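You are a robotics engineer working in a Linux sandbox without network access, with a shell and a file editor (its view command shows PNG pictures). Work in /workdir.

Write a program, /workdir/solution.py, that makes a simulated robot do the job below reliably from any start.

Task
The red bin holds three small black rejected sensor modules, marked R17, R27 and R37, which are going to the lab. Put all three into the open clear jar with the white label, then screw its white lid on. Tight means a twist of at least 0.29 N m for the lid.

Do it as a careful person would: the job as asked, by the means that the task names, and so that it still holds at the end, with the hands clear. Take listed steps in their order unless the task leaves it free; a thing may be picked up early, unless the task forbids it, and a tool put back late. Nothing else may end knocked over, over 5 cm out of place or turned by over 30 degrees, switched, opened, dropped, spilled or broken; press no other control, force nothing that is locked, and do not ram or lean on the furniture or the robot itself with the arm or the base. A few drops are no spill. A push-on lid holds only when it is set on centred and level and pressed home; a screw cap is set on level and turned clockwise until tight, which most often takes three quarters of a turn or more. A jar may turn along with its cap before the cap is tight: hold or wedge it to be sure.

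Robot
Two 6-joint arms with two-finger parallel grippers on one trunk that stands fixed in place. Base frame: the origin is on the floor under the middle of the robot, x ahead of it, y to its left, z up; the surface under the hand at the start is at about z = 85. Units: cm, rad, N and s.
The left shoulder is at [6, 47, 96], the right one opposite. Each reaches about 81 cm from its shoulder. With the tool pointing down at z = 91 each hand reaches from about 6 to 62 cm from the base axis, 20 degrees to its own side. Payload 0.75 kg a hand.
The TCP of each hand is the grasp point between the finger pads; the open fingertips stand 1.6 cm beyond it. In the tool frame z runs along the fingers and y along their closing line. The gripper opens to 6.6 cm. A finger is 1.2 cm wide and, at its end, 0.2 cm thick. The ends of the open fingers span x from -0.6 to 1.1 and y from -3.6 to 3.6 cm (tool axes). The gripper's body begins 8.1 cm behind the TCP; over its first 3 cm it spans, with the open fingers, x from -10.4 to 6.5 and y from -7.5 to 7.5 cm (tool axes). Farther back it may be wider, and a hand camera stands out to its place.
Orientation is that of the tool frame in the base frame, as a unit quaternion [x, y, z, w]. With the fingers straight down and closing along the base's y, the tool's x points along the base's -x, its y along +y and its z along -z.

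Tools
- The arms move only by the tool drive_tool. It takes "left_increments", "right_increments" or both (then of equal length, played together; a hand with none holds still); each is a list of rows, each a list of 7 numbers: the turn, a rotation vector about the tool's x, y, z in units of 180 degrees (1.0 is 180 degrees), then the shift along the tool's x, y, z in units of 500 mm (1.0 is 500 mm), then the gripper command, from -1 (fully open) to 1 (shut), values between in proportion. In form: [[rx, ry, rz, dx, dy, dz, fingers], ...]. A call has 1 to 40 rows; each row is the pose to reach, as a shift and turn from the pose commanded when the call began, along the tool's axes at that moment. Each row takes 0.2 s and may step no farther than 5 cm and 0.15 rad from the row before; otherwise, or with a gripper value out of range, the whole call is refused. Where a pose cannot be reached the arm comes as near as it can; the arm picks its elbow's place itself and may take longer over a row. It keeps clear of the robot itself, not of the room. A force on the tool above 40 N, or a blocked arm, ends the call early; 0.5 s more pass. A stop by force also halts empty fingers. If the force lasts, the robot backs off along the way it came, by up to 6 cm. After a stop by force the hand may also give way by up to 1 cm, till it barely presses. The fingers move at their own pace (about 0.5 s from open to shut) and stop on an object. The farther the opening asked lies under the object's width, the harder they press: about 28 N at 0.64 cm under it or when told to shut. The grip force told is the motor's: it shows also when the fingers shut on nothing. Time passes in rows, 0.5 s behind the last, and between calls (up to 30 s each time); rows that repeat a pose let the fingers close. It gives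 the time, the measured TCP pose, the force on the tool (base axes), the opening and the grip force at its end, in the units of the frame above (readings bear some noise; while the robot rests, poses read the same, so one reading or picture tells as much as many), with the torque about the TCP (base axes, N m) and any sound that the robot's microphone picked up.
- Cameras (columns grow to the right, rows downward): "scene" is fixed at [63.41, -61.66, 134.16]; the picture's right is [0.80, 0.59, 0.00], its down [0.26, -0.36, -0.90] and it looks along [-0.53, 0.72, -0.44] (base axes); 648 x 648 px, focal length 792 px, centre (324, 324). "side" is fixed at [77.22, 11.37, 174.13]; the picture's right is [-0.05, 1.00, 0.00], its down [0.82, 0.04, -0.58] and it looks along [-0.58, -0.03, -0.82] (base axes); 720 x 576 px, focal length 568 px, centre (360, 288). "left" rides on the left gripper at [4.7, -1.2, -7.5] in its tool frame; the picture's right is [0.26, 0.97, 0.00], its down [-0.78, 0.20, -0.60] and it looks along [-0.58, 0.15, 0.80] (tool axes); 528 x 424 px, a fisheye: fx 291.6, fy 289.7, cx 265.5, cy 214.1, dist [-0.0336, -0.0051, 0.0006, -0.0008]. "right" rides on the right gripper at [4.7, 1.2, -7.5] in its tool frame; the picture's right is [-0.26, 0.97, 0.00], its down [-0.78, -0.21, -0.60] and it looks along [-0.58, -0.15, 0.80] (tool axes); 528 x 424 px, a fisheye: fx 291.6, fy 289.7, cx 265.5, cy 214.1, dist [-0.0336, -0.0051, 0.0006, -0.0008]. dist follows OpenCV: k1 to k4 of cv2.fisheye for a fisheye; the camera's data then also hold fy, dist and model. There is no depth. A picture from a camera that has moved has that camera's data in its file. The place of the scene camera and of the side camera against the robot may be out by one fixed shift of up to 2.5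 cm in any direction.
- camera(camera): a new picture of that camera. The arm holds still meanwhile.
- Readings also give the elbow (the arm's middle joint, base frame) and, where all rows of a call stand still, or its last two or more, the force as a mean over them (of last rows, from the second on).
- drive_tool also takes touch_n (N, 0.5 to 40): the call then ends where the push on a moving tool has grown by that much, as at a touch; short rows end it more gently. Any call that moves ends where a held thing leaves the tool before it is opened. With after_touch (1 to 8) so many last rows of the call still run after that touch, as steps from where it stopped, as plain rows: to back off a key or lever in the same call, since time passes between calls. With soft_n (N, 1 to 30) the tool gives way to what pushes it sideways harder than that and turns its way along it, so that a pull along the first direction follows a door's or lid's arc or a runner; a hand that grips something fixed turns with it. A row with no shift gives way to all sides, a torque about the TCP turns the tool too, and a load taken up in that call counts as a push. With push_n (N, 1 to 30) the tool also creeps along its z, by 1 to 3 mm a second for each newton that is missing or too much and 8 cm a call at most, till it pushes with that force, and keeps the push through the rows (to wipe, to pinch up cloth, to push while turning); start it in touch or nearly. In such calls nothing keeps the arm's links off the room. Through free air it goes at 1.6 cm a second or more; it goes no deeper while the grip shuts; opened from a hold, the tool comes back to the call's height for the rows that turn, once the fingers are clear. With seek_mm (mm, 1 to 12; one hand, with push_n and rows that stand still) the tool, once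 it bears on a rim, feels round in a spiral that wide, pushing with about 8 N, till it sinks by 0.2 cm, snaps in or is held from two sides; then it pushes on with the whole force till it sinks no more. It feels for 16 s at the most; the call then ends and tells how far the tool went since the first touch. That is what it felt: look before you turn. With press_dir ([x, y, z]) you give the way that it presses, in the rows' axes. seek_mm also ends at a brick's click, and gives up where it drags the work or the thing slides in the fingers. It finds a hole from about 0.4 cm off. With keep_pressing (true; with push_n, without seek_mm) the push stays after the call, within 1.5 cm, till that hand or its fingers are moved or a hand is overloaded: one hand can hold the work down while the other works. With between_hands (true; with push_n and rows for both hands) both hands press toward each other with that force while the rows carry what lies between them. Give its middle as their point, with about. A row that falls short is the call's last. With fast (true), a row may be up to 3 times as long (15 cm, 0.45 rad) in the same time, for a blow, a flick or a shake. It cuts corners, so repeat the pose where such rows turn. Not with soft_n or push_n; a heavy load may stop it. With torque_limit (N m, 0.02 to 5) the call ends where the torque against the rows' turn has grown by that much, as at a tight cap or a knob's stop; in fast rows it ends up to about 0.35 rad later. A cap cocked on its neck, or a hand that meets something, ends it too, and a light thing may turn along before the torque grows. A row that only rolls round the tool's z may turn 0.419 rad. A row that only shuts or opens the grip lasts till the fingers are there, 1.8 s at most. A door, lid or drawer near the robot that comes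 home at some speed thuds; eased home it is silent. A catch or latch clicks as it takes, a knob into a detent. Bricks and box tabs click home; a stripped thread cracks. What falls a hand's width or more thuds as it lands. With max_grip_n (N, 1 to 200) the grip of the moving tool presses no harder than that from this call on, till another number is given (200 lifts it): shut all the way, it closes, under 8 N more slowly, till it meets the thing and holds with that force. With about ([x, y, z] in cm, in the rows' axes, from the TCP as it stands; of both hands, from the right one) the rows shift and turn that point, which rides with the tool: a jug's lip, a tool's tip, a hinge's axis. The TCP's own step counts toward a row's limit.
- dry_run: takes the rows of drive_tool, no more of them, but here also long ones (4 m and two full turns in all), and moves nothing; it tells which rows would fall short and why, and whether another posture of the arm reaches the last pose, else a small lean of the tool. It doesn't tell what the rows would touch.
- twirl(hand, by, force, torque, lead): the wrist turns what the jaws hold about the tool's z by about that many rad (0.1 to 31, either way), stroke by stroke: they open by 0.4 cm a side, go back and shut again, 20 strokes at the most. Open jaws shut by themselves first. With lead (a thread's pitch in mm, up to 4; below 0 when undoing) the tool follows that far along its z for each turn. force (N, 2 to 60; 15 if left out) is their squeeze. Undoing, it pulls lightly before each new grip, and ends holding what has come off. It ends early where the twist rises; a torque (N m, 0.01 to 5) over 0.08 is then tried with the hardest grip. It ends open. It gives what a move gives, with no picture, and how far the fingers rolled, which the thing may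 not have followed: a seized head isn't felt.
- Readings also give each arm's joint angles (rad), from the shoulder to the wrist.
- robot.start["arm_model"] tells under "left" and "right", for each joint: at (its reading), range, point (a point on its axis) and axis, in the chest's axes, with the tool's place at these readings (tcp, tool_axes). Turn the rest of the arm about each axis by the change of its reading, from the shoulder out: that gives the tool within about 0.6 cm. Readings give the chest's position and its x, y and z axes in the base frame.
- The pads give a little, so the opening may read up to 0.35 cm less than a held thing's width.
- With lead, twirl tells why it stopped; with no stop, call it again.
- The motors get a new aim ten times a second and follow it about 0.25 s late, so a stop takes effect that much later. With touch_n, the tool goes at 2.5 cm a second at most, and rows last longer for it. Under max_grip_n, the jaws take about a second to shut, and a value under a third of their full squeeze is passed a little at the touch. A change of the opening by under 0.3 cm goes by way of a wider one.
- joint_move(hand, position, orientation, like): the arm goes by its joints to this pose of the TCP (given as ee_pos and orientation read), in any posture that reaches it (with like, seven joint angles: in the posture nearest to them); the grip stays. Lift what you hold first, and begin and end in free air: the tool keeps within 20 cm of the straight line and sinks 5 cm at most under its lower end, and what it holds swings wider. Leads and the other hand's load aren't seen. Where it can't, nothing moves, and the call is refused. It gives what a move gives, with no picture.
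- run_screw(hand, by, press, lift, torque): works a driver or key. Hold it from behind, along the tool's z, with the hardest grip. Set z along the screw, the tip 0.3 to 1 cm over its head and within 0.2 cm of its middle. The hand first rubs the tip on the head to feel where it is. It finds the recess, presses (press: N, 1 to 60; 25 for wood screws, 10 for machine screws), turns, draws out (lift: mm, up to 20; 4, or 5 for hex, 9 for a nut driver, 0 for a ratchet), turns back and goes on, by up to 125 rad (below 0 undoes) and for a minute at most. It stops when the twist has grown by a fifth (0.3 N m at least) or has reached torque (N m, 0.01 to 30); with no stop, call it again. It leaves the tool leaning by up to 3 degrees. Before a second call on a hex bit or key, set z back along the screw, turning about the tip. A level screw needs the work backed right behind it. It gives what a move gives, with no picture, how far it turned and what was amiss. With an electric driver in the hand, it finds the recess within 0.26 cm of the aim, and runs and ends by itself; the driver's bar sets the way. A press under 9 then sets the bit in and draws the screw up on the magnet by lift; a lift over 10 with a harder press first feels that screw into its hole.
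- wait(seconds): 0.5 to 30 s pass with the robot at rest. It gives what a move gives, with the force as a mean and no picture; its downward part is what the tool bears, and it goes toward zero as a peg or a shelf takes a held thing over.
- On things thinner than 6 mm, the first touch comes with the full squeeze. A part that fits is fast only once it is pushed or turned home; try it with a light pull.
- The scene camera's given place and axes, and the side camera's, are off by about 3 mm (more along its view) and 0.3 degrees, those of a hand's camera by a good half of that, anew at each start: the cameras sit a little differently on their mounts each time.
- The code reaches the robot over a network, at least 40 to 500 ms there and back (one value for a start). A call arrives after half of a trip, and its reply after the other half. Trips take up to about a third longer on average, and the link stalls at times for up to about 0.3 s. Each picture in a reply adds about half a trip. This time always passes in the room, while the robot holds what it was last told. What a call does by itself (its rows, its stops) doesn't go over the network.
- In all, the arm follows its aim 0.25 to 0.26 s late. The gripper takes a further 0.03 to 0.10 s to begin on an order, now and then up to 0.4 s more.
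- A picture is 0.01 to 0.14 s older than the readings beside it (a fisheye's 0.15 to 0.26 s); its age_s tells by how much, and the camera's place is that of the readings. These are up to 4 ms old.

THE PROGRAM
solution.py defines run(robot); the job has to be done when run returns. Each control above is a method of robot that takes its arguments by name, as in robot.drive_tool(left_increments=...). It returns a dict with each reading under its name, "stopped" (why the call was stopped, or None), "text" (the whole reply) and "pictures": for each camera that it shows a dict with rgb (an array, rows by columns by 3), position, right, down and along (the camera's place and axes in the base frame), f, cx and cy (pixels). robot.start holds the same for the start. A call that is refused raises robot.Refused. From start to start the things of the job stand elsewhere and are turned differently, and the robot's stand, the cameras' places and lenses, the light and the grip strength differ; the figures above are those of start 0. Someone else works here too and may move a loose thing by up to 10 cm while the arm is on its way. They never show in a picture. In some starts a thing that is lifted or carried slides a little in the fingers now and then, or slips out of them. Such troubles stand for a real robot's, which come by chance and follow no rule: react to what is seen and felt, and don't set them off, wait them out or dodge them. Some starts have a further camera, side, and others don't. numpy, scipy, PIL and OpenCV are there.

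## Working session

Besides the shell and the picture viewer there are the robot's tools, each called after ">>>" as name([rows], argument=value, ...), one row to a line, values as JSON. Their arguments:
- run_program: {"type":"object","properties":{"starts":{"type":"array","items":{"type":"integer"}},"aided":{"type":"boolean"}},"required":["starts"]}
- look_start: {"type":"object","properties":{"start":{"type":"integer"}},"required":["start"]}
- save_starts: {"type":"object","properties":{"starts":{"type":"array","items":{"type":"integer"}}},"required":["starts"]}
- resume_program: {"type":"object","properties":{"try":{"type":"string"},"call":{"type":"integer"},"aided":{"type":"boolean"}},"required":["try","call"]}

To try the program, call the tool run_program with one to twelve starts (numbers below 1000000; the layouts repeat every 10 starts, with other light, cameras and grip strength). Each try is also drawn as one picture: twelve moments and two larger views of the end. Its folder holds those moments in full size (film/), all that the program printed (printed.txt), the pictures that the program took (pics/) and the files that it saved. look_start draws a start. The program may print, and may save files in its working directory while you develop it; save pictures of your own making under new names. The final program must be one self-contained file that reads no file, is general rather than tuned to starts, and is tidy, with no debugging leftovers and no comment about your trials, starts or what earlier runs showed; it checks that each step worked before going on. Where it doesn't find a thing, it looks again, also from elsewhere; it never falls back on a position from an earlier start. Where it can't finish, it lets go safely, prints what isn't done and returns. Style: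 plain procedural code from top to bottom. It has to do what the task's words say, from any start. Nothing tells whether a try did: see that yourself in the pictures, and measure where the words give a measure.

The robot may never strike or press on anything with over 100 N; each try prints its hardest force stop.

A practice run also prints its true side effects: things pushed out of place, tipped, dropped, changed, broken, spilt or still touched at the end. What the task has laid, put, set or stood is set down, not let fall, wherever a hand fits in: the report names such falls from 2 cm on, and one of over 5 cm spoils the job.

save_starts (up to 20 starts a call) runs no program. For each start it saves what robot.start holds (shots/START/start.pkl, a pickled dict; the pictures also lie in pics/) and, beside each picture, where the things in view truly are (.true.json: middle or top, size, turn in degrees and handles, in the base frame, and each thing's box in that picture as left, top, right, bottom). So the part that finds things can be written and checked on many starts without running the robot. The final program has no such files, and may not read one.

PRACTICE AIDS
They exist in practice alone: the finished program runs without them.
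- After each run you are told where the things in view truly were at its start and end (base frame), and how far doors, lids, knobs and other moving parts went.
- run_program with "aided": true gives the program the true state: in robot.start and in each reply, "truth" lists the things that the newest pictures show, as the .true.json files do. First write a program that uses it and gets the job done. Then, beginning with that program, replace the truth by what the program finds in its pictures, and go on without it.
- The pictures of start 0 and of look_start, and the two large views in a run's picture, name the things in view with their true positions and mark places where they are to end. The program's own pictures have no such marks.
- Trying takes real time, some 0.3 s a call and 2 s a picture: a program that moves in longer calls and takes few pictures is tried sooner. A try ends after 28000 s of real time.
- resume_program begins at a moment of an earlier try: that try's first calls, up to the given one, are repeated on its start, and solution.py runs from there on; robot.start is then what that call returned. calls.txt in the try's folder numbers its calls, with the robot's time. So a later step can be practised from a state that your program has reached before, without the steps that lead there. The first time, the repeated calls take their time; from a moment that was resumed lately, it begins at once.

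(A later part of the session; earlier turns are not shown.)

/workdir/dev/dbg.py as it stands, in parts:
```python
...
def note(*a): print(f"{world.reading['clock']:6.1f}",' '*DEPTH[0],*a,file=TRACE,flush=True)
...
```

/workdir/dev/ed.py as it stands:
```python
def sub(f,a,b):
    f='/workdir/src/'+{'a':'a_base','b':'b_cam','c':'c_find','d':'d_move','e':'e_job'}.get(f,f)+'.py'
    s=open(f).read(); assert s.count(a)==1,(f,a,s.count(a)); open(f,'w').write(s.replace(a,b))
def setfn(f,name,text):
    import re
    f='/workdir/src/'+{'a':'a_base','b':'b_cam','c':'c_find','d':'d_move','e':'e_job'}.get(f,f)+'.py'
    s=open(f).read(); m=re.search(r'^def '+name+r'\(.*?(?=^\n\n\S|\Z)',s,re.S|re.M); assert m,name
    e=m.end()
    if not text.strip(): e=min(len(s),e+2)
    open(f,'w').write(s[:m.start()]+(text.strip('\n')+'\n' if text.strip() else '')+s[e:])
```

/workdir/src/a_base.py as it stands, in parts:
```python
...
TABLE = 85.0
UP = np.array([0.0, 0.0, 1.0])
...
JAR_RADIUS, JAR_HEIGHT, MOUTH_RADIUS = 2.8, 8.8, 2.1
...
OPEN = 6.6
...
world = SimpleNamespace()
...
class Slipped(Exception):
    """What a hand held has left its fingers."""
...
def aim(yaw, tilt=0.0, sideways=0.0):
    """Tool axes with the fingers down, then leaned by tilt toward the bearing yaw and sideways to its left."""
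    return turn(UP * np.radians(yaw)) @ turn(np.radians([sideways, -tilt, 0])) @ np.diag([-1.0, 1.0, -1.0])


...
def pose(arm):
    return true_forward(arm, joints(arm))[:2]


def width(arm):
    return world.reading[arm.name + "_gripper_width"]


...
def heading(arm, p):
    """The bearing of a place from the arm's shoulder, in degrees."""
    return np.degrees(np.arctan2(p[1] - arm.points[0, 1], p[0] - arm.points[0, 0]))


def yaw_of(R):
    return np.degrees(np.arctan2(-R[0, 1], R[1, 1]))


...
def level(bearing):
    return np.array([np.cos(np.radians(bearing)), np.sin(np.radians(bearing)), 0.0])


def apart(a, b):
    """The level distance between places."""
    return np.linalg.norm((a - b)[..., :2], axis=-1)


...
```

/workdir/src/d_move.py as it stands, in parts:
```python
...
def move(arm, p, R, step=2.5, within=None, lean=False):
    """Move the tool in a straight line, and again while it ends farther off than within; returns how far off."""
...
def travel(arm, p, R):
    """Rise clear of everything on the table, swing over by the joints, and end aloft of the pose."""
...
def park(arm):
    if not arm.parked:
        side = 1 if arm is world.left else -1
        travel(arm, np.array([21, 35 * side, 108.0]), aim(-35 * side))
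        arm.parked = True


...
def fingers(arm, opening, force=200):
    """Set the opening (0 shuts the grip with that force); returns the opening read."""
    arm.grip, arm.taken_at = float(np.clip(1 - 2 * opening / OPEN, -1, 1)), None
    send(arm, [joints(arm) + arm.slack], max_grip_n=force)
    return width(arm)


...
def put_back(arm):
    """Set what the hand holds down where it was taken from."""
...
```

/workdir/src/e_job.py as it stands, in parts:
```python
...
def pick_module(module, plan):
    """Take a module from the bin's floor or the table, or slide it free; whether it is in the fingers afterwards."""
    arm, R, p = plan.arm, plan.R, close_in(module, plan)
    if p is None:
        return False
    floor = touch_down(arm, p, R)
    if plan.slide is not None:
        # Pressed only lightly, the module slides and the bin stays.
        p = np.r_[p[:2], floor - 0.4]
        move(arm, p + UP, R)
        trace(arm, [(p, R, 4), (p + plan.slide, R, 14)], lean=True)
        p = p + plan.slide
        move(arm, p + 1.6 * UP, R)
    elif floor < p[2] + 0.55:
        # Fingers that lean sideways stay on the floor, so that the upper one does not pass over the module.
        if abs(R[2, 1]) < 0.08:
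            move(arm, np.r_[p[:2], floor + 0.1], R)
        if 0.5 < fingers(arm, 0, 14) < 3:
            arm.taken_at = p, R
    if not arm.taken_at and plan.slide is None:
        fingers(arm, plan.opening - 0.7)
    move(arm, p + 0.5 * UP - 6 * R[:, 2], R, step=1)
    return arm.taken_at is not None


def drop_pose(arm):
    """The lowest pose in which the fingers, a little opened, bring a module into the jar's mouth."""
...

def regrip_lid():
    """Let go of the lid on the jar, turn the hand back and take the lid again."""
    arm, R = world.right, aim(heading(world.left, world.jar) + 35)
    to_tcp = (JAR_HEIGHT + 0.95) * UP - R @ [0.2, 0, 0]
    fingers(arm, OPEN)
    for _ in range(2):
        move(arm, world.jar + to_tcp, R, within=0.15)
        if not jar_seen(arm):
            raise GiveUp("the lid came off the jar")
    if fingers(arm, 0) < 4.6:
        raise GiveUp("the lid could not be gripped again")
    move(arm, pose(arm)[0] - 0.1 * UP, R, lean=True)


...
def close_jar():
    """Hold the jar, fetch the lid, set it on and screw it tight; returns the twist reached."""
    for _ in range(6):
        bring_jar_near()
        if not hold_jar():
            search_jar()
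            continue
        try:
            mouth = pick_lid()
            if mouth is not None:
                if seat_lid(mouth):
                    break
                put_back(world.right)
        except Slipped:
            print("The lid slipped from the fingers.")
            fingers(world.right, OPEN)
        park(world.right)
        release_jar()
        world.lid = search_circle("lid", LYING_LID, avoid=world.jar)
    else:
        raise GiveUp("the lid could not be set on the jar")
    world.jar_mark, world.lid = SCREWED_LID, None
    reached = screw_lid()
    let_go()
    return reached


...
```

```bash
cd /workdir; dev/ev 029
```

```text
== 029_start32
 182.1 jar [35.9, -15.0, 89.4] 31.0 0; 219.8 pick_module = False; 409.5 pick_module = False; 543.8 jar [36.2, -15.2, 89.5] 32.0 0; 794.8 jar [36.1, -16.5, 89.4] 28.0 0;
== 029_start33
 189.0 jar [38.1, -8.2, 89.4] 39.0 0; 385.3 bin [48.3, 10.5, 87.5] -90.0 0; 508.0 jar [38.4, -8.3, 89.7] 39.0 1; 694.1 jar [38.4, -8.2, 89.4] 40.0 0;
== 029_start34
 205.9 jar [42.6, -11.2, 89.4] 76.0 0; 503.7 jar [42.9, -11.3, 89.5] 75.0 0; 777.0 jar [46.8, -13.8, 89.4] 75.0 0;
== 029_start35
 165.5 jar [38.6, -8.5, 89.4] 31.0 0; 165.5 <7.25> [ 45.98 -14.32] = None ; 165.5 carry_jar = False; 165.5 search_jar; 165.5 search_circle jar <7.25>; 202.3 search_circle = [38.85 -8.33]; 235.5 jar [35.6, -12.3, 89.4] 32.0 0; 760.4 jar [37.9, -9.4, 89.4] 30.0 0;
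== 029_start36
 484.4 jar [34.7, -5.5, 89.7] 16.0 1; 601.7 jar [34.6, -5.5, 89.4] 15.0 0;
== 029_start37

== 029_start38
 375.0 jar [37.8, -13.1, 89.5] 135.0 1;
== 029_start39
 167.0 jar [33.9, -9.3, 89.4] -62.0 0; 167.0 <7.25> [34.03 -3.5] = None ; 167.0 carry_jar = False; 167.0 search_jar; 167.0 search_circle jar <7.25>; 206.9 search_circle = [33.53 -8.84]; 556.6 jar [34.2, -9.1, 89.4] -62.0 0; 723.9 jar [33.9, -8.7, 89.4] -70.0 0;
== 029_start40
 197.8 jar [32.5, -16.2, 89.4] -2.0 0; 372.3 jar [32.6, -16.5, 89.4] -1.0 0; 828.2 jar [42.8, -12.2, 89.4] -1.0 0;
== 029_start41
 156.7 jar [52.5, -18.5, 89.4] -116.0 0; 156.7 <7.25> [ 43.8 -17.5] = None ; 156.7 carry_jar = False; 156.7 search_jar; 156.7 search_circle jar <7.25>; 189.3 search_circle = [ 52.55 -18.9]; 225.9 jar [41.6, -11.2, 89.4] -117.0 0; 355.8 bin [50.9, 2.3, 87.5] -90.0 0; 439.9 bin [51.1, 2.9, 87.5] -89.0 0; 744.5 jar [41.9, -11.3, 89.4] -117.0 0; 776.5 jar [51.9, -18.0, 89.4] -117.0 0;
== 029_start42
 166.0 jar [36.0, -15.0, 89.4] 32.0 0; 420.3 jar [36.0, -15.3, 89.4] 33.0 0; 650.8 jar [36.9, -16.7, 89.4] 29.0 0;
== 029_start43
 198.5 jar [38.2, -8.1, 89.4] 39.0 0; 334.2 bin [48.3, 10.3, 87.5] -90.0 0; 392.3 pick_module = False; 401.7 bin [48.5, 10.0, 87.5] -90.0 0; 439.5 bin [48.8, 9.8, 87.5] -90.0 0;
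```

```bash
cd /workdir && for s in 32 43 41 33; do echo == $s; sed -n '/fill_jar/,/close_jar/p' runs/029_start$s/trace.txt | grep -E "plan_module|pick_module|touch_down|fingers .* 0 14|TRUTH (mod.*85\.7\]|bin)|find_bin|find_modules.* 6 =" | grep -v "pick_module <" | sed 's/  */ /g' | cut -c1-140; done
```

```text
== 32
 175.2 touch_down right [ 35.96 -14.7 94.5 ] R(47,0,0) = 94.38 -> [ 0.01 -0.03 -0.12]
 206.6 find_bin = <[43.36 9.61 85. ]> 
 206.6 plan_module <[43.25 9.96 85.3 ] 0.00> = <left [43.25 9.96 85.75] R(-0,0,0) o2.6 c0.4 None> 
 206.6 plan_module <[43.29 5.96 85.3 ] 0.00> = <left [43.29 5.96 85.75] R(-0,4,0) o2.6 c0.7 None> 
 206.6 plan_module <[43.22 14.03 85.3 ] 0.00> = <left [43.22 14.03 85.75] R(-0,0,0) o2.5 c0.4 None> 
 213.4 find_modules <> [43.22 14.03 85.3 ] 6 = [<[43.22 14. 85.3 ] 0.00> <[43.25 9.96 85.3 ] 0.00>] 
 219.8 TRUTH mod [41.3, 16.4, 85.7] -93.0 0
 219.8 find_modules <> [43.22 14. 85.3 ] 6 = [<[41.54 16.56 85.3 ] 176.42>] 
 219.8 pick_module = False
 228.1 find_bin = <[43.36 9.57 85. ]> 
 228.1 plan_module <[43.25 9.99 85.3 ] 0.00> = <left [43.25 9.99 85.75] R(-0,0,0) o2.6 c0.4 None> 
 228.1 plan_module <[43.29 5.96 85.3 ] 0.00> = <left [43.29 5.96 85.75] R(-0,4,0) o2.6 c0.7 None> 
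 228.1 plan_module <[41.54 16.6 85.3 ] 0.00> = <left [41.36 16.9 86.65] R(-90,11,-8) o0.3 c8.3 [ 1.4 -2.42 0. ]> 
 237.1 find_modules <> [43.25 9.99 85.3 ] 6 = [<[43.25 9.96 85.3 ] 0.00> <[43.32 5.92 85.3 ] 0.00>] 
 241.6 find_modules <> [43.25 9.96 85.3 ] 6 = [<[43.32 9.96 85.3 ] 0.00>] 
 253.8 touch_down left [43.62 9.96 86.9 ] R(-0,0,0) = 86.79 -> [ 0.04 0.04 -0.11]
 257.2 fingers left 0 14 = 1.44 
 260.2 pick_module = True
 298.8 find_bin = <[43.38 9.57 85. ]> 
 298.8 plan_module <[43.31 6. 85.3 ] 0.00> = <left [43.31 6. 85.75] R(-0,4,0) o2.6 c0.7 None> 
 298.8 plan_module <[41.53 16.65 85.3 ] 0.00> = <left [41.35 16.95 86.65] R(-90,11,-8) o0.3 c8.3 [ 1.4 -2.42 0. ]> 
 308.0 find_modules <> [43.31 6. 85.3 ] 6 = [<[43.31 5.97 85.3 ] 0.00>] 
 314.3 find_modules <> [43.31 5.97 85.3 ] 6 = [<[43.35 6. 85.3 ] 0.00>] 
 321.2 touch_down left [43.57 6. 86.95] R(-0,4,0) = 86.92 -> [ 0.03 -0.11 -0.03]
 324.5 fingers left 0 14 = 1.40 
 327.5 pick_module = True
 368.6 find_bin = <[43.34 9.54 85. ]> 
 368.6 plan_module <[41.53 16.57 85.3 ] 175.43> = <left [41.36 16.87 86.65] R(-60,21,0) o0.3 c8.2 [ 1.4 -2.42 0. ]> 
 380.7 find_modules <> [41.53 16.57 85.3 ] 6 = [<[41.59 16.46 85.3 ] 176.19>] 
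 385.6 find_modules <> [41.59 16.46 85.3 ] 6 = [<[41.56 16.53 85.3 ] 0.00>] 
 398.0 touch_down left [41.73 16.24 87.77] R(-60,21,0) = 87.69 -> [ 0.17 -0.14 -0.07]
 409.5 pick_module = False
 421.6 TRUTH mod [42.6, 14.3, 85.7] -92.0 0
 421.6 find_bin = <[43.39 9.56 85. ]> 
 421.6 plan_module <[42.95 14.4 85.3 ] 176.63> = <left [42.95 14.4 85.75] R(-3,8,0) o2.6 c0.8 None> 
 428.8 find_modules <> [42.95 14.4 85.3 ] 6 = [<[42.95 14.37 85.3 ] 0.00>] 
 433.5 find_modules <> [42.95 14.37 85.3 ] 6 = [<[42.95 14.37 85.3 ] 0.00>] 
 442.3 touch_down left [43.4 14.34 86.91] R(-3,8,0) = 86.84 -> [ 0.15 0.05 -0.07]
 445.9 fingers left 0 14 = 1.41 
 448.9 pick_module = True
 489.0 find_bin = <[43.25 9.63 85. ]> 
== 43
 190.8 touch_down right [38.28 -8.11 94.5 ] R(49,0,0) = 94.42 -> [ 0.1 0.18 -0.08]
 227.7 find_bin = <[47.9 10.71 85. ]> 
 227.7 plan_module <[48.12 11.1 85.3 ] 0.00> = <left [48.12 11.1 85.75] R(-0,4,0) o2.6 c0.6 None> 
 227.7 plan_module <[48.12 7.07 85.3 ] 0.00> = <left [48.12 7.07 85.75] R(-0,12,0) o2.6 c1.1 None> 
 227.7 plan_module <[48.05 15.14 85.3 ] 0.00> = <left [48.05 15.14 85.75] R(-0,0,0) o2.5 c0.4 None> 
 235.0 find_modules <> [48.05 15.14 85.3 ] 6 = [<[48.05 15.14 85.3 ] 0.00> <[48.12 11.07 85.3 ] 180.00>] 
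 240.0 find_modules <> [48.05 15.14 85.3 ] 6 = [<[48.12 15.14 85.3 ] 0.00>] 
 249.4 touch_down left [48.42 15.14 86.9 ] R(-0,0,0) = 87.43 -> [ 0.13 -0.15 0.53]
 253.1 fingers left 0 14 = 1.45 
 256.2 pick_module = True
 295.9 find_bin = <[48.31 10.48 85. ]> 
 295.9 plan_module <[48.14 10.94 85.3 ] 180.00> = <left [48.14 10.94 85.75] R(-0,4,0) o2.6 c0.6 None> 
 295.9 plan_module <[48.21 6.91 85.3 ] 0.00> = <left [48.21 6.91 85.75] R(-0,12,0) o2.6 c1.1 None> 
 303.9 find_modules <> [48.14 10.94 85.3 ] 6 = [<[48.24 11.01 85.3 ] 0.00> <[48.31 6.94 85.3 ] 0.00>] 
 308.9 find_modules <> [48.24 11.01 85.3 ] 6 = [<[48.28 11.01 85.3 ] 0.00>] 
 316.4 touch_down left [48.5 11.01 86.95] R(-0,4,0) = 87.46 -> [ 0.26 -0.12 0.51]
 320.3 fingers left 0 14 = 1.41 
 323.2 pick_module = True
 334.2 TRUTH mod [48.3, 7.0, 85.7] -90.0 0
 334.2 TRUTH bin [48.3, 10.3, 87.5] -90.0 0
 364.4 find_bin = <[48.2 10.29 85. ]> 
 364.4 plan_module <[48.41 6.76 85.3 ] 0.00> = <left [48.41 6.76 85.75] R(-0,12,0) o2.6 c1.2 None> 
 373.2 find_modules <> [48.41 6.76 85.3 ] 6 = [<[48.59 6.86 85.3 ] 0.00>] 
 378.2 find_modules <> [48.59 6.86 85.3 ] 6 = [<[48.73 6.86 85.3 ] 0.00>] 
 387.9 touch_down left [48.79 6.86 87.03] R(-0,12,0) = 87.62 -> [ 0.13 -0.03 0.59]
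 392.3 pick_module = False
 401.7 TRUTH mod [48.6, 7.1, 85.7] -89.0 0
 401.7 TRUTH bin [48.5, 10.0, 87.5] -90.0 0
 401.7 find_bin = <[48.48 9.97 85. ]> 
 401.7 plan_module <[48.62 6.83 85.3 ] 0.00> = <left [48.62 6.83 85.75] R(-0,16,0) o2.6 c1.2 None> 
 409.7 find_modules <> [48.62 6.83 85.3 ] 6 = [<[48.91 6.94 85.3 ] 0.00>] 
 415.2 find_modules <> [48.91 6.94 85.3 ] 6 = [<[48.87 6.99 85.3 ] 178.21>] 
 422.6 touch_down left [48.84 6.99 87.06] R(-0,16,0) = 87.58 -> [-0.02 -0.18 0.52]
 426.2 fingers left 0 14 = 1.40 
 429.2 pick_module = True
 439.5 TRUTH bin [48.8, 9.8, 87.5] -90.0 0
 470.8 find_bin = <[48.81 9.8 85. ]> 
== 41
 219.5 touch_down right [ 41.72 -11.8 94.52] R(31,5,0) = 94.40 -> [ 0.02 0.12 -0.12]
 253.2 find_bin = <[50.92 2.6 85. ]> 
 253.2 plan_module <[50.82 3.17 85.3 ] 0.00> = <left [50.82 3.17 85.75] R(-1,12,-9) o2.6 c4.2 None> 
 253.2 plan_module <[50.92 -0.98 85.3 ] 0.00> = <right [50.92 -0.98 85.75] R(1,18,9) o2.6 c4.5 None> 
 253.2 plan_module <[50.75 7.2 85.3 ] 0.00> = <left [50.75 7.2 85.75] R(-0,8,0) o2.6 c1.8 None> 
 261.4 find_modules <> [50.75 7.2 85.3 ] 6 = [<[50.85 7.2 85.3 ] 0.00> <[50.85 3.17 85.3 ] 180.00>] 
 268.8 find_modules <> [50.85 7.2 85.3 ] 6 = [<[50.82 7.24 85.3 ] 0.00>] 
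 276.6 touch_down left [50.95 7.24 87. ] R(-0,8,0) = 87.14 -> [0.08 0.02 0.14]
 279.7 fingers left 0 14 = 1.42 
 282.6 pick_module = True
 321.7 find_bin = <[51.05 2.49 85. ]> 
 321.7 plan_module <[50.9 3.06 85.3 ] 0.00> = <left [50.9 3.06 85.75] R(-1,12,-9) o2.6 c4.3 None> 
 321.7 plan_module <[50.94 -0.97 85.3 ] 0.00> = <right [50.94 -0.97 85.75] R(1,17,12) o2.7 c5.2 None> 
 329.8 find_modules <> [50.9 3.06 85.3 ] 6 = [<[50.98 3.06 85.3 ] 0.00> <[50.98 -1.01 85.3 ] 0.00>] 
 334.1 find_modules <> [50.98 3.06 85.3 ] 6 = [<[51.12 3.13 85.3 ] 0.00>] 
 340.0 touch_down left [51.26 3.32 87.21] R(-1,12,-9) = 87.34 -> [0.17 0.02 0.13]
 341.4 fingers left 0 14 = 1.50 
 344.3 pick_module = True
 355.8 TRUTH mod [51.0, -0.9, 85.7] -90.0 0
 355.8 TRUTH bin [50.9, 2.3, 87.5] -90.0 0
 380.0 find_bin = <[51.2 1.94 85. ]> 
 380.0 plan_module <[51.2 -1.49 85.3 ] 0.00> = <right [51.2 -1.49 85.75] R(1,18,9) o2.6 c4.4 None> 
 412.8 find_modules <> [51.2 -1.49 85.3 ] 6 = [<[51.37 -1.34 85.3 ] 0.00> <[46.37 -4.66 85. ] 90.00>] 
 418.9 find_modules <> [51.37 -1.34 85.3 ] 6 = [<[51.41 -1.34 85.3 ] 0.00>] 
 426.5 touch_down right [51.38 -1.53 87.27] R(1,18,9) = 87.40 -> [0.09 0.02 0.12]
 427.9 fingers right 0 14 = 1.49 
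 430.8 pick_module = True
 439.9 TRUTH bin [51.1, 2.9, 87.5] -89.0 0
 482.4 find_bin = <[51.48 2.45 85. ]> 
== 33
 182.5 touch_down right [38.23 -8.07 94.5 ] R(49,0,0) = 94.30 -> [ 0.02 0.11 -0.2 ]
 216.1 find_bin = <[48.19 10.82 85. ]> 
 216.1 plan_module <[48.01 11.07 85.3 ] 0.00> = <left [48.01 11.07 85.75] R(-0,0,0) o2.6 c0.6 None> 
 216.1 plan_module <[48.04 7.07 85.3 ] 0.00> = <left [48.04 7.07 85.75] R(-0,12,0) o2.6 c1.1 None> 
 216.1 plan_module <[47.97 15.14 85.3 ] 0.00> = <left [47.97 15.14 85.75] R(-0,0,0) o2.6 c0.4 None> 
 222.4 find_modules <> [47.97 15.14 85.3 ] 6 = [<[48.01 15.14 85.3 ] 0.00> <[48.04 11.07 85.3 ] 0.00>] 
 230.3 find_modules <> [48.01 15.14 85.3 ] 6 = [<[48.04 15.14 85.3 ] 0.00>] 
 238.8 touch_down left [48.34 15.14 86.9 ] R(-0,0,0) = 87.22 -> [ 0.29 -0.2 0.32]
 241.9 fingers left 0 14 = 1.41 
 244.8 pick_module = True
 281.8 find_bin = <[48.19 10.62 85. ]> 
 281.8 plan_module <[48.09 11.02 85.3 ] 0.00> = <left [48.09 11.02 85.75] R(-0,4,0) o2.6 c0.6 None> 
 281.8 plan_module <[48.12 7.02 85.3 ] 0.00> = <left [48.12 7.02 85.75] R(-0,12,0) o2.6 c1.1 None> 
 288.8 find_modules <> [48.09 11.02 85.3 ] 6 = [<[48.16 11.12 85.3 ] 0.00> <[48.19 7.05 85.3 ] 0.00>] 
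 296.5 find_modules <> [48.16 11.12 85.3 ] 6 = [<[48.23 11.09 85.3 ] 0.00>] 
 303.0 touch_down left [48.45 11.09 86.95] R(-0,4,0) = 87.24 -> [ 0.06 -0.06 0.29]
 306.0 fingers left 0 14 = 1.41 
 308.9 pick_module = True
 350.3 find_bin = <[48.29 10.62 85. ]> 
 350.3 plan_module <[48.22 6.98 85.3 ] 0.00> = <left [48.22 6.98 85.75] R(-0,12,0) o2.6 c1.1 None> 
 357.6 find_modules <> [48.22 6.98 85.3 ] 6 = [<[48.4 7.08 85.3 ] 0.00>] 
 362.1 find_modules <> [48.4 7.08 85.3 ] 6 = [<[48.47 7.05 85.3 ] 0.00>] 
 368.4 touch_down left [48.53 7.05 87.03] R(-0,12,0) = 87.34 -> [-0.04 -0.18 0.31]
 371.6 fingers left 0 14 = 1.43 
 374.4 pick_module = True
 385.3 TRUTH bin [48.3, 10.5, 87.5] -90.0 0
 417.2 find_bin = <[48.5 10.53 85. ]> 
```

```bash
cd /workdir && for d in runs/022* runs/029*; do echo -n "${d##*/} "; awk '/pick_module </{m="M"} /pick_lid *$/{m="L"} /seat_lid/{m="S"} /carry_jar/{m="J"} /touch_down/{gsub(/\]/,""); printf "%s%s%s ", m, substr($3,1,1), $NF}' $d/trace.txt; echo; done
```

```text
022_start20 Jr-0.23 Ml0.09 Mr0.01 Ml0.81 
022_start21 Jr-0.29 Ml0.31 Ml0.2 Mr0.1 Ml0.29 Lr-0. Sr-0.06 Jr-0.19 
022_start22 Jr-0.11 Ml-0.04 Ml-0.07 Ml0.03 Ml0.31 Lr0.03 Sr-0.18 Jr-0.2 
022_start23 Jr-0.07 Ml0.21 Ml0.26 Ml0.26 Lr0.02 Sr-0.01 
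022_start24 Ml0.34 Jr-0.13 Ml0.32 Ml0.32 Lr-0.12 Sr-0.21 Jr0.02 
022_start25 Jr-0.11 Ml0.2 Ml0.32 Ml0.33 Lr0.04 Sr-0.04 Jr-0.34 
022_start26 Ml-0.05 Ml-0.1 Ml0. Lr0.04 Sr-0.19 
022_start27 Ml0.27 Ml0.28 Ml0.29 Lr-0.03 Sr-0.08 
022_start28 Ml-0.17 Ml-0.1 Ml-0.06 Lr0.3 Sr0.06 
022_start29 Jr-0.05 Ml-0.05 Ml-0.06 Ml-0.12 Lr0.09 Sr-0.02 
022_start30 Jr-0.38 Ml0.11 Ml0.05 Mr-0.1 Lr-0.26 Sr-0.29 Jr-0.18 
022_start31 Jr-0.2 Ml0.43 Ml0.38 Mr0.34 Mr0.13 Lr0.07 Sr0.03 Jr-0.34 
029_start32 Jr-0.12 Ml-0.11 Ml-0.03 Ml-0.07 Ml-0.07 Lr0.05 Sr-0.17 Jr-0.15 
029_start33 Jr-0.2 Ml0.32 Ml0.29 Ml0.31 Lr0.09 Sr-0.01 
029_start34 Jr-0.54 Ml0.22 Ml0.25 Ml0.18 Lr0.16 Sr0.01 Jr-0.14 
029_start35 Jr-0.04 Ml0.11 Ml0.03 Ml0.01 Lr0.06 Sr0.02 Jr-0.26 
029_start36 Ml0.06 Ml0.12 Ml0.03 Lr-0.03 Sr-0.25 
029_start37 Ml0.32 Ml0.34 Ml0.38 Lr0.09 Sr0.12 
029_start38 Ml0.25 Ml0.15 Ml0.17 Lr0.44 Sr0.27 
029_start39 Ml0.1 Ml0.11 Ml0.08 Lr0.14 Sr-0.07 
029_start40 Jr-0.11 Ml-0.08 Ml0.1 Mr-0.04 Lr-0.13 Sr-0.03 Jr-0.31 
029_start41 Jr-0.12 Ml0.14 Ml0.13 Mr0.12 Lr0.02 Sr-0. Jr-0.32 
029_start42 Jr-0.08 Ml0.08 Ml0.11 Ml0.11 Lr0.1 Sr-0.04 Jr-0.14 
029_start43 Jr-0.08 Ml0.53 Ml0.51 Ml0.59 Ml0.52 Lr0.01 Sr-0.08 
```

```bash
cd /workdir && SKIP="plan_grasp|fit_circle" dev/tr 022_start24 | awk '$1+0>165 && $1+0<196' | cut -c1-170; grep -h "fingers right 0 =" runs/029*/trace.txt | awk '{print $NF}' | sort -n | awk '{a[NR]=$1} END{print a[1],a[int(NR/10)],a[int(NR/2)],a[NR]}'; grep -h "\*\*" runs/02[129]*/trace.txt | cut -c8- | sed 's/  */ /g' | cut -c1-150 | sort | uniq -c | sort -rn | head
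```

```text
 171.1 travel right [ 47.08 -14.25 98.8 ] R(39,0,0) = None -> [ 0.11 0.18 -0.47]
 172.9 move right [ 47.08 -14.25 98.8 ] R(39,0,0) = 0.23 -> [-0.07 -0.02 -0.22]
 174.2 view 11 right
 174.2 refind_circle <> <7.25> [ 46.84 -14.44] = [ 46.71 -14.45] 
 176.9 move right [ 46.94 -14.27 96.8 ] R(39,0,0) = 0.15 -> [ 0.03 -0.03 -0.14]
 178.2 view 12 right
 178.2 refind_circle <> <7.25> [ 46.71 -14.45] = [ 46.71 -14.46] 
 181.3 move right [ 46.95 -14.28 94.3 ] R(39,0,0) = 0.13 -> [-0.07 -0.1 0.06]
 183.1 fingers right 0 15 = 4.54 
 185.0 move right [ 46.95 -14.28 95.5 ] R(39,0,0) = 0.14 -> [-0.07 0.01 0.12]
 187.9 ! send Slipped the right hand lost its hold
 187.9 ! move Slipped the right hand lost its hold
 189.3 fingers right 6.60 = 6.60 
 191.8 move right [ 42.21 -11.09 99.95] R(39,0,0) = 0.09 -> [-0.06 -0.06 0.01]
 193.2 TRUTH jar [43.8, -11.8, 89.4] 80.0 0
 193.2 view 13 right
 193.2 refind_circle <> <7.25> [ 41.98 -11.28] = [ 42.94 -11.76] 
 193.2 carry_jar = True
 193.2 modules_in_bin
 193.2 look_down left [47.7 11.9] 360.00 24
5.02 5.05 5.09 5.17
      1  ** ['heard: thud']
```

```bash
cd /workdir && SKIP="plan_grasp|view|nudge" dev/tr 029_start38 close_jar | cut -c1-150 | head -90
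```

```text
 323.6 close_jar
 323.6 bring_jar_near
 323.6 hold_jar
 324.9 fingers left 6.60 = 6.62 
 338.9 travel left [33.73 -5.36 90.4 ] R(-62,76,0) = None -> [-0.08 -0. 10.95]
 338.9 watch_jar
 345.1 travel right [ 31.48 -19.23 102. ] R(47,5,0) = None -> [ 0.05 0.01 -0.53]
 346.2 fit_circle [ 37.57 -12.6 92.25] <7.25> 1.30 = [[ 37.59 -12.53 91.9 ] 0.61] 
 346.2 refind_circle <> <7.25> [ 37.57 -12.6] = [ 37.38 -12.72] 
 346.2 watch_jar = True
 349.6 move left [33.57 -5.46 90.4 ] R(-62,76,0) = 0.52 -> [-0.08 -0.03 -0.52]
 350.7 fit_circle [ 37.38 -12.72 92.25] <7.25> 1.30 = [[ 37.54 -12.54 91.93] 0.66] 
 350.7 refind_circle <> <7.25> [ 37.38 -12.72] = [ 37.34 -12.72] 
 357.7 move left [35.06 -8.29 90.4 ] R(-62,76,0) = 0.12 -> [0.05 0. 0.12]
 358.8 fit_circle [ 37.34 -12.72 92.25] <7.25> 1.30 = [[ 37.81 -13. 92.43] 0.36] 
 358.8 refind_circle <> <7.25> [ 37.34 -12.72] = [ 37.53 -12.56] 
 362.0 move left [ 37.43 -12.39 90.4 ] R(-62,76,0) = 0.20 -> [0.04 0.2 0.01]
 363.5 fingers left 0 = 5.29 
 365.1 move left [ 37.49 -12.18 90.2 ] R(-62,76,0) = 0.27 -> [-0.14 -0.19 0.14]
 365.1 hold_jar = True
 365.1 pick_lid
 365.9 fingers right 6.60 = 6.60 
 373.9 travel right [ 44.68 -23.62] R(-60,0,0) = None -> [-0.15 -0.03 12.76]
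 375.0 TRUTH jar [37.8, -13.1, 89.5] 135.0 1
 375.0 fit_circle [ 44.68 -23.62 86.5 ] <1.50> 1.30 = [[ 44.98 -23.41 86.47] 0.40] 
 375.0 refind_circle <> <1.50> [ 44.68 -23.62] = [ 44.97 -23.4] 
 377.6 move right [ 45.07 -23.58 88.9 ] R(-60,0,0) = 0.10 -> [0.06 0.05 0.06]
 378.6 fit_circle [ 44.97 -23.4 86.5 ] <1.50> 1.30 = [[ 45.03 -23.5 86.65] 0.49] 
 378.6 refind_circle <> <1.50> [ 44.97 -23.4] = [ 45.04 -23.56] 
 382.3 move right [ 45.14 -23.74 88.4 ] R(-60,0,0) = 0.11 -> [ 0.01 -0.05 -0.09]
 384.7 move right [ 45.14 -23.74 86.05] R(-60,0,0) = 1.06 -> [0.36 0.08 0.99]
 384.7 touch_down right [ 45.14 -23.74 86.6 ] R(-60,0,0) = 87.04 -> [0.36 0.08 0.44]
 391.2 move right [ 45.14 -23.74 87.24] R(-60,0,0) = 0.14 -> [-0.01 0.04 0.13]
 392.7 fingers right 0 = 5.07 
 394.7 move right [ 45.13 -23.69 88.57] R(-60,0,0) = 0.13 -> [-0.01 -0. -0.13]
 394.7 pick_lid = [0.2 0. 1.93]
 394.7 seat_lid [0.2 0. 1.93]
 396.9 move right [ 45.12 -23.7 98.11] R(-60,0,-0) = 0.26 -> [ 0.17 -0.09 0.18]
 399.9 travel right [ 39.26 -15.83 97.73] R(-62,0,0) = None -> [-0.08 0.04 0.39]
 401.5 move right [ 39.26 -15.83 97.73] R(-62,0,0) = 0.20 -> [-0.08 -0.03 0.18]
 402.6 TRUTH mod [36.8, -13.2, 86.1] -161.0 179
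 402.6 TRUTH mod [38.9, -12.9, 86.1] 6.0 1
 402.6 TRUTH mod [38.2, -14.8, 87.8] -167.0 98
 402.6 TRUTH lid [39.3, -16.0, 96.4] -92.0 1
 402.6 fit_circle [ 39.08 -15.69 97.42] <1.50> 0.80 R(-62,0,0) = [[ 39.22 -15.59 97.13] 0.40] 
 404.0 fit_circle [ 37.53 -12.56 92.25] <7.25> 1.30 = [[ 37.63 -12.72 92.4 ] 0.45] 
 404.0 refind_circle <> <7.25> [ 37.53 -12.56] = [ 37.63 -12.73] 
 411.1 move right [ 37. -13.49 96.63] R(-62,0,0) = 0.18 -> [ 0.05 0.08 -0.16]
 413.1 move right [ 37. -13.49 95.18] R(-62,0,0) = 0.89 -> [0.26 0.23 0.82]
 413.1 touch_down right [ 37. -13.49 95.73] R(-62,0,0) = 96.01 -> [0.26 0.23 0.27]
 415.0 move right [ 37. -13.49 96.63] R(-62,0,0) = 0.07 -> [ 0.07 0.02 -0.01]
 417.0 move right [ 36.74 -13.63 96.72] R(-62,12,12) = 0.07 -> [ 0.03 -0.03 -0.05]
 426.2 move right [ 37.69 -13.09 94.77] R(-62,0,0) = 0.47 -> [-0.03 -0. 0.47]
 426.2 seat_lid = True
 426.2 screw_lid
 434.2 regrip_lid
 435.0 fingers right 6.60 = 6.60 
 440.8 move right [ 37.8 -12.83 94.75] R(-27,0,0) = 0.15 -> [ 0.13 -0. 0.08]
 441.9 TRUTH lid [37.8, -13.1, 93.7] -126.0 0
 441.9 fit_circle [ 37.63 -12.73 94.2 ] <9.20> 1.30 = [[ 37.61 -12.71 94.49] 0.50] 
 441.9 refind_circle <> <9.20> [ 37.63 -12.73] = [ 37.73 -12.83] 
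 444.0 move right [ 37.9 -12.92 94.75] R(-27,0,0) = 0.07 -> [-0.04 0.01 -0.06]
 445.1 fit_circle [ 37.73 -12.83 94.2 ] <9.20> 1.30 = [[ 37.58 -12.73 94.52] 0.52] 
 445.1 refind_circle <> <9.20> [ 37.73 -12.83] = [ 37.72 -12.86] 
 447.0 fingers right 0 = 5.05 
 448.4 move right [ 37.9 -12.92 94.68] R(-27,0,0) = 0.11 -> [ 0.04 -0.01 0.11]
 464.3 regrip_lid
 465.7 fingers right 6.60 = 6.60 
 469.9 move right [ 37.9 -12.95 94.75] R(-27,0,0) = 0.11 -> [-0.04 0.1 -0.02]
 471.0 TRUTH mod [38.2, -14.6, 87.7] -168.0 102
 471.0 TRUTH lid [37.8, -13.0, 93.7] 162.0 0
 471.0 fit_circle [ 37.72 -12.86 94.2 ] <9.20> 1.30 = [[ 37.64 -12.69 94.52] 0.50] 
 471.0 refind_circle <> <9.20> [ 37.72 -12.86] = [ 37.78 -12.82] 
 472.9 move right [ 37.95 -12.91 94.75] R(-27,0,0) = 0.04 -> [-0.02 -0.03 -0.02]
 474.0 fit_circle [ 37.78 -12.82 94.2 ] <9.20> 1.30 = [[ 37.62 -12.67 94.49] 0.51] 
 474.0 refind_circle <> <9.20> [ 37.78 -12.82] = [ 37.74 -12.78] 
 475.9 fingers right 0 = 5.11 
 477.4 move right [ 37.83 -12.94 94.67] R(-27,0,0) = 0.09 -> [ 0. -0.05 -0.07]
 493.4 regrip_lid
 494.4 fingers right 6.60 = 6.62 
 498.6 move right [ 37.92 -12.88 94.75] R(-27,0,0) = 0.12 -> [-0.07 0.1 -0.01]
 499.7 TRUTH lid [37.9, -13.0, 93.7] 93.0 0
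 499.7 fit_circle [ 37.74 -12.78 94.2 ] <9.20> 1.30 = [[ 37.65 -12.68 94.43] 0.48] 
 499.7 refind_circle <> <9.20> [ 37.74 -12.78] = [ 37.75 -12.77] 
 503.2 move right [ 37.93 -12.87 94.75] R(-27,0,0) = 0.12 -> [-0.01 -0.03 -0.12]
 504.3 fit_circle [ 37.75 -12.77 94.2 ] <9.20> 1.30 = [[ 37.62 -12.69 94.47] 0.48] 
 504.3 refind_circle <> <9.20> [ 37.75 -12.77] = [ 37.73 -12.8] 
 506.3 fingers right 0 = 5.11 
 507.6 move right [ 37.94 -12.93 94.53] R(-27,0,0) = 0.06 -> [ 0.04 -0.04 -0.02]
 523.8 regrip_lid
```

```bash
cd /workdir && cat > /tmp/e.py <<'EOF'
import sys; sys.path.insert(0,'/workdir/dev')
from ed import *
sub('e','elif floor < p[2] + 0.55:','elif floor < p[2] + 0.8:')
sub('e','''def regrip_lid():''','''def clear_neck(lid_pose):
    """If the lid has slipped onto the jar, lay it back on the table, with the tool at this pose."""
    arm, (p, R) = world.right, pose(world.right)
    fingers(arm, OPEN)
    if apart(p, world.jar) < 2:
        move(arm, np.r_[p[:2], TABLE + JAR_HEIGHT + 1.7], aim(yaw_of(R)), step=0.7, within=0.2)
        if fingers(arm, 0) > 4.85:
            arm.taken_at = lid_pose
            put_back(arm)
        fingers(arm, OPEN)


def regrip_lid():''')
sub('e','''            fingers(world.right, OPEN)
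        park(world.right)
''','''            clear_neck(world.right.taken_at)
        park(world.right)
''')
EOF
python /tmp/e.py
cat > dev/x3.py <<'EOF'
LAY=[(43.5,-12,3),(43.8,-17.2,3),(36.8,-18.1,9.3),(40.2,-7.2,10.7),(47.5,-14.4,11.9),(45.7,-14.4,6.3),(34.6,-5.5,17.7),(32.9,-9.1,16.8),(37.7,-12.8,13.6),(34.4,-3.6,13)]
S=SimpleNamespace(n={},lay=None)
def count(k): S.n[k]=S.n.get(k,0)+1; return S.n[k]
def drop(arm,why):
    note('!INJECT drop',why,pose(arm)[0]); t=arm.taken_at; fingers(arm,width(arm)+1); world.reading=world.robot.wait(seconds=1.5)
    if width(arm)<4: fingers(arm,0,14)
    arm.taken_at=t; raise Slipped('inject')
_survey=survey
def survey():
    _survey(); S.lay=int(np.argmin([np.linalg.norm(np.r_[world.jar[:2],world.bin.place[1]]-l) for l in LAY])); note('!INJECT layout',S.lay)
_put=put_in_jar
def put_in_jar(arm):
    k=(S.lay,count('put')); p,R=pose(arm); q,Q=drop_pose(arm)
    if k in((0,1),(7,3),(9,2)): travel(arm,(world.bin.place-[0,9,0])*.5+world.jar*.5,Q); drop(arm,'mid')
    if k==(1,1): drop(arm,'in bin')
    if k==(2,1): world.jar=world.jar+[3,-3,0]; note('!INJECT jar shift')
    if k==(3,2): travel(arm,q+[0,4.2,0],Q); drop(arm,'beside jar')
    if k==(5,2): travel(arm,q+[2.4,0,0],Q); drop(arm,'rim')
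    if k==(6,1): travel(arm,p-[4.5,0,0],R); drop(arm,'wall')
    if k==(8,2): travel(arm,q,Q); drop(arm,'over jar')
    return _put(arm)
_mib=modules_in_bin
def modules_in_bin():
    if (S.lay,count('mib'))==(4,2): world.bin=SimpleNamespace(place=world.bin.place+[-4,7,0],axes=world.bin.axes); note('!INJECT bin shift')
    return _mib()
_hold=hold_jar
def hold_jar():
    if (S.lay,count('hold'))==(2,1): world.jar=world.jar+[-2,4,0]; note('!INJECT jar shift')
    return _hold()
_pl=pick_lid
def pick_lid():
    if (S.lay,count('pl'))==(3,1): world.lid=world.lid+[-3,-3,0]; note('!INJECT lid shift')
    return _pl()
_seat=seat_lid
def seat_lid(mouth):
    k=(S.lay,count('seat')); arm=world.right; p,R0=pose(arm); b=heading(world.left,world.jar); R=aim(b)
    at=lambda h: world.jar+(JAR_HEIGHT+h)*UP-R@mouth
    if k==(0,1): travel(arm,(p+world.jar)/2,R); drop(arm,'lid mid')
    if k==(1,1): move(arm,p+3*UP,R0); drop(arm,'lid low')
    if k==(4,1): travel(arm,at(2)+3.5*level(b),R); drop(arm,'lid look')
    if k==(5,1): travel(arm,at(2),R); move(arm,at(.9)-.7*R[:,1],R,within=.15); drop(arm,'lid aside')
    if k==(6,1): travel(arm,p,R0); drop(arm,'lid high')
    if k==(7,1): travel(arm,at(2),R); move(arm,at(.9),R,within=.15); drop(arm,'lid centred')
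    if k==(9,1): travel(arm,at(2)+6*level(b),R); drop(arm,'lid near')
    return _seat(mouth)
_pjb=put_jar_back
def put_jar_back():
    if S.lay==8: world.jar=world.jar+[3,3,0]; note('!INJECT jar shift')
    return _pjb()
EOF
dev/mk x3
```

```text
(no output)
```

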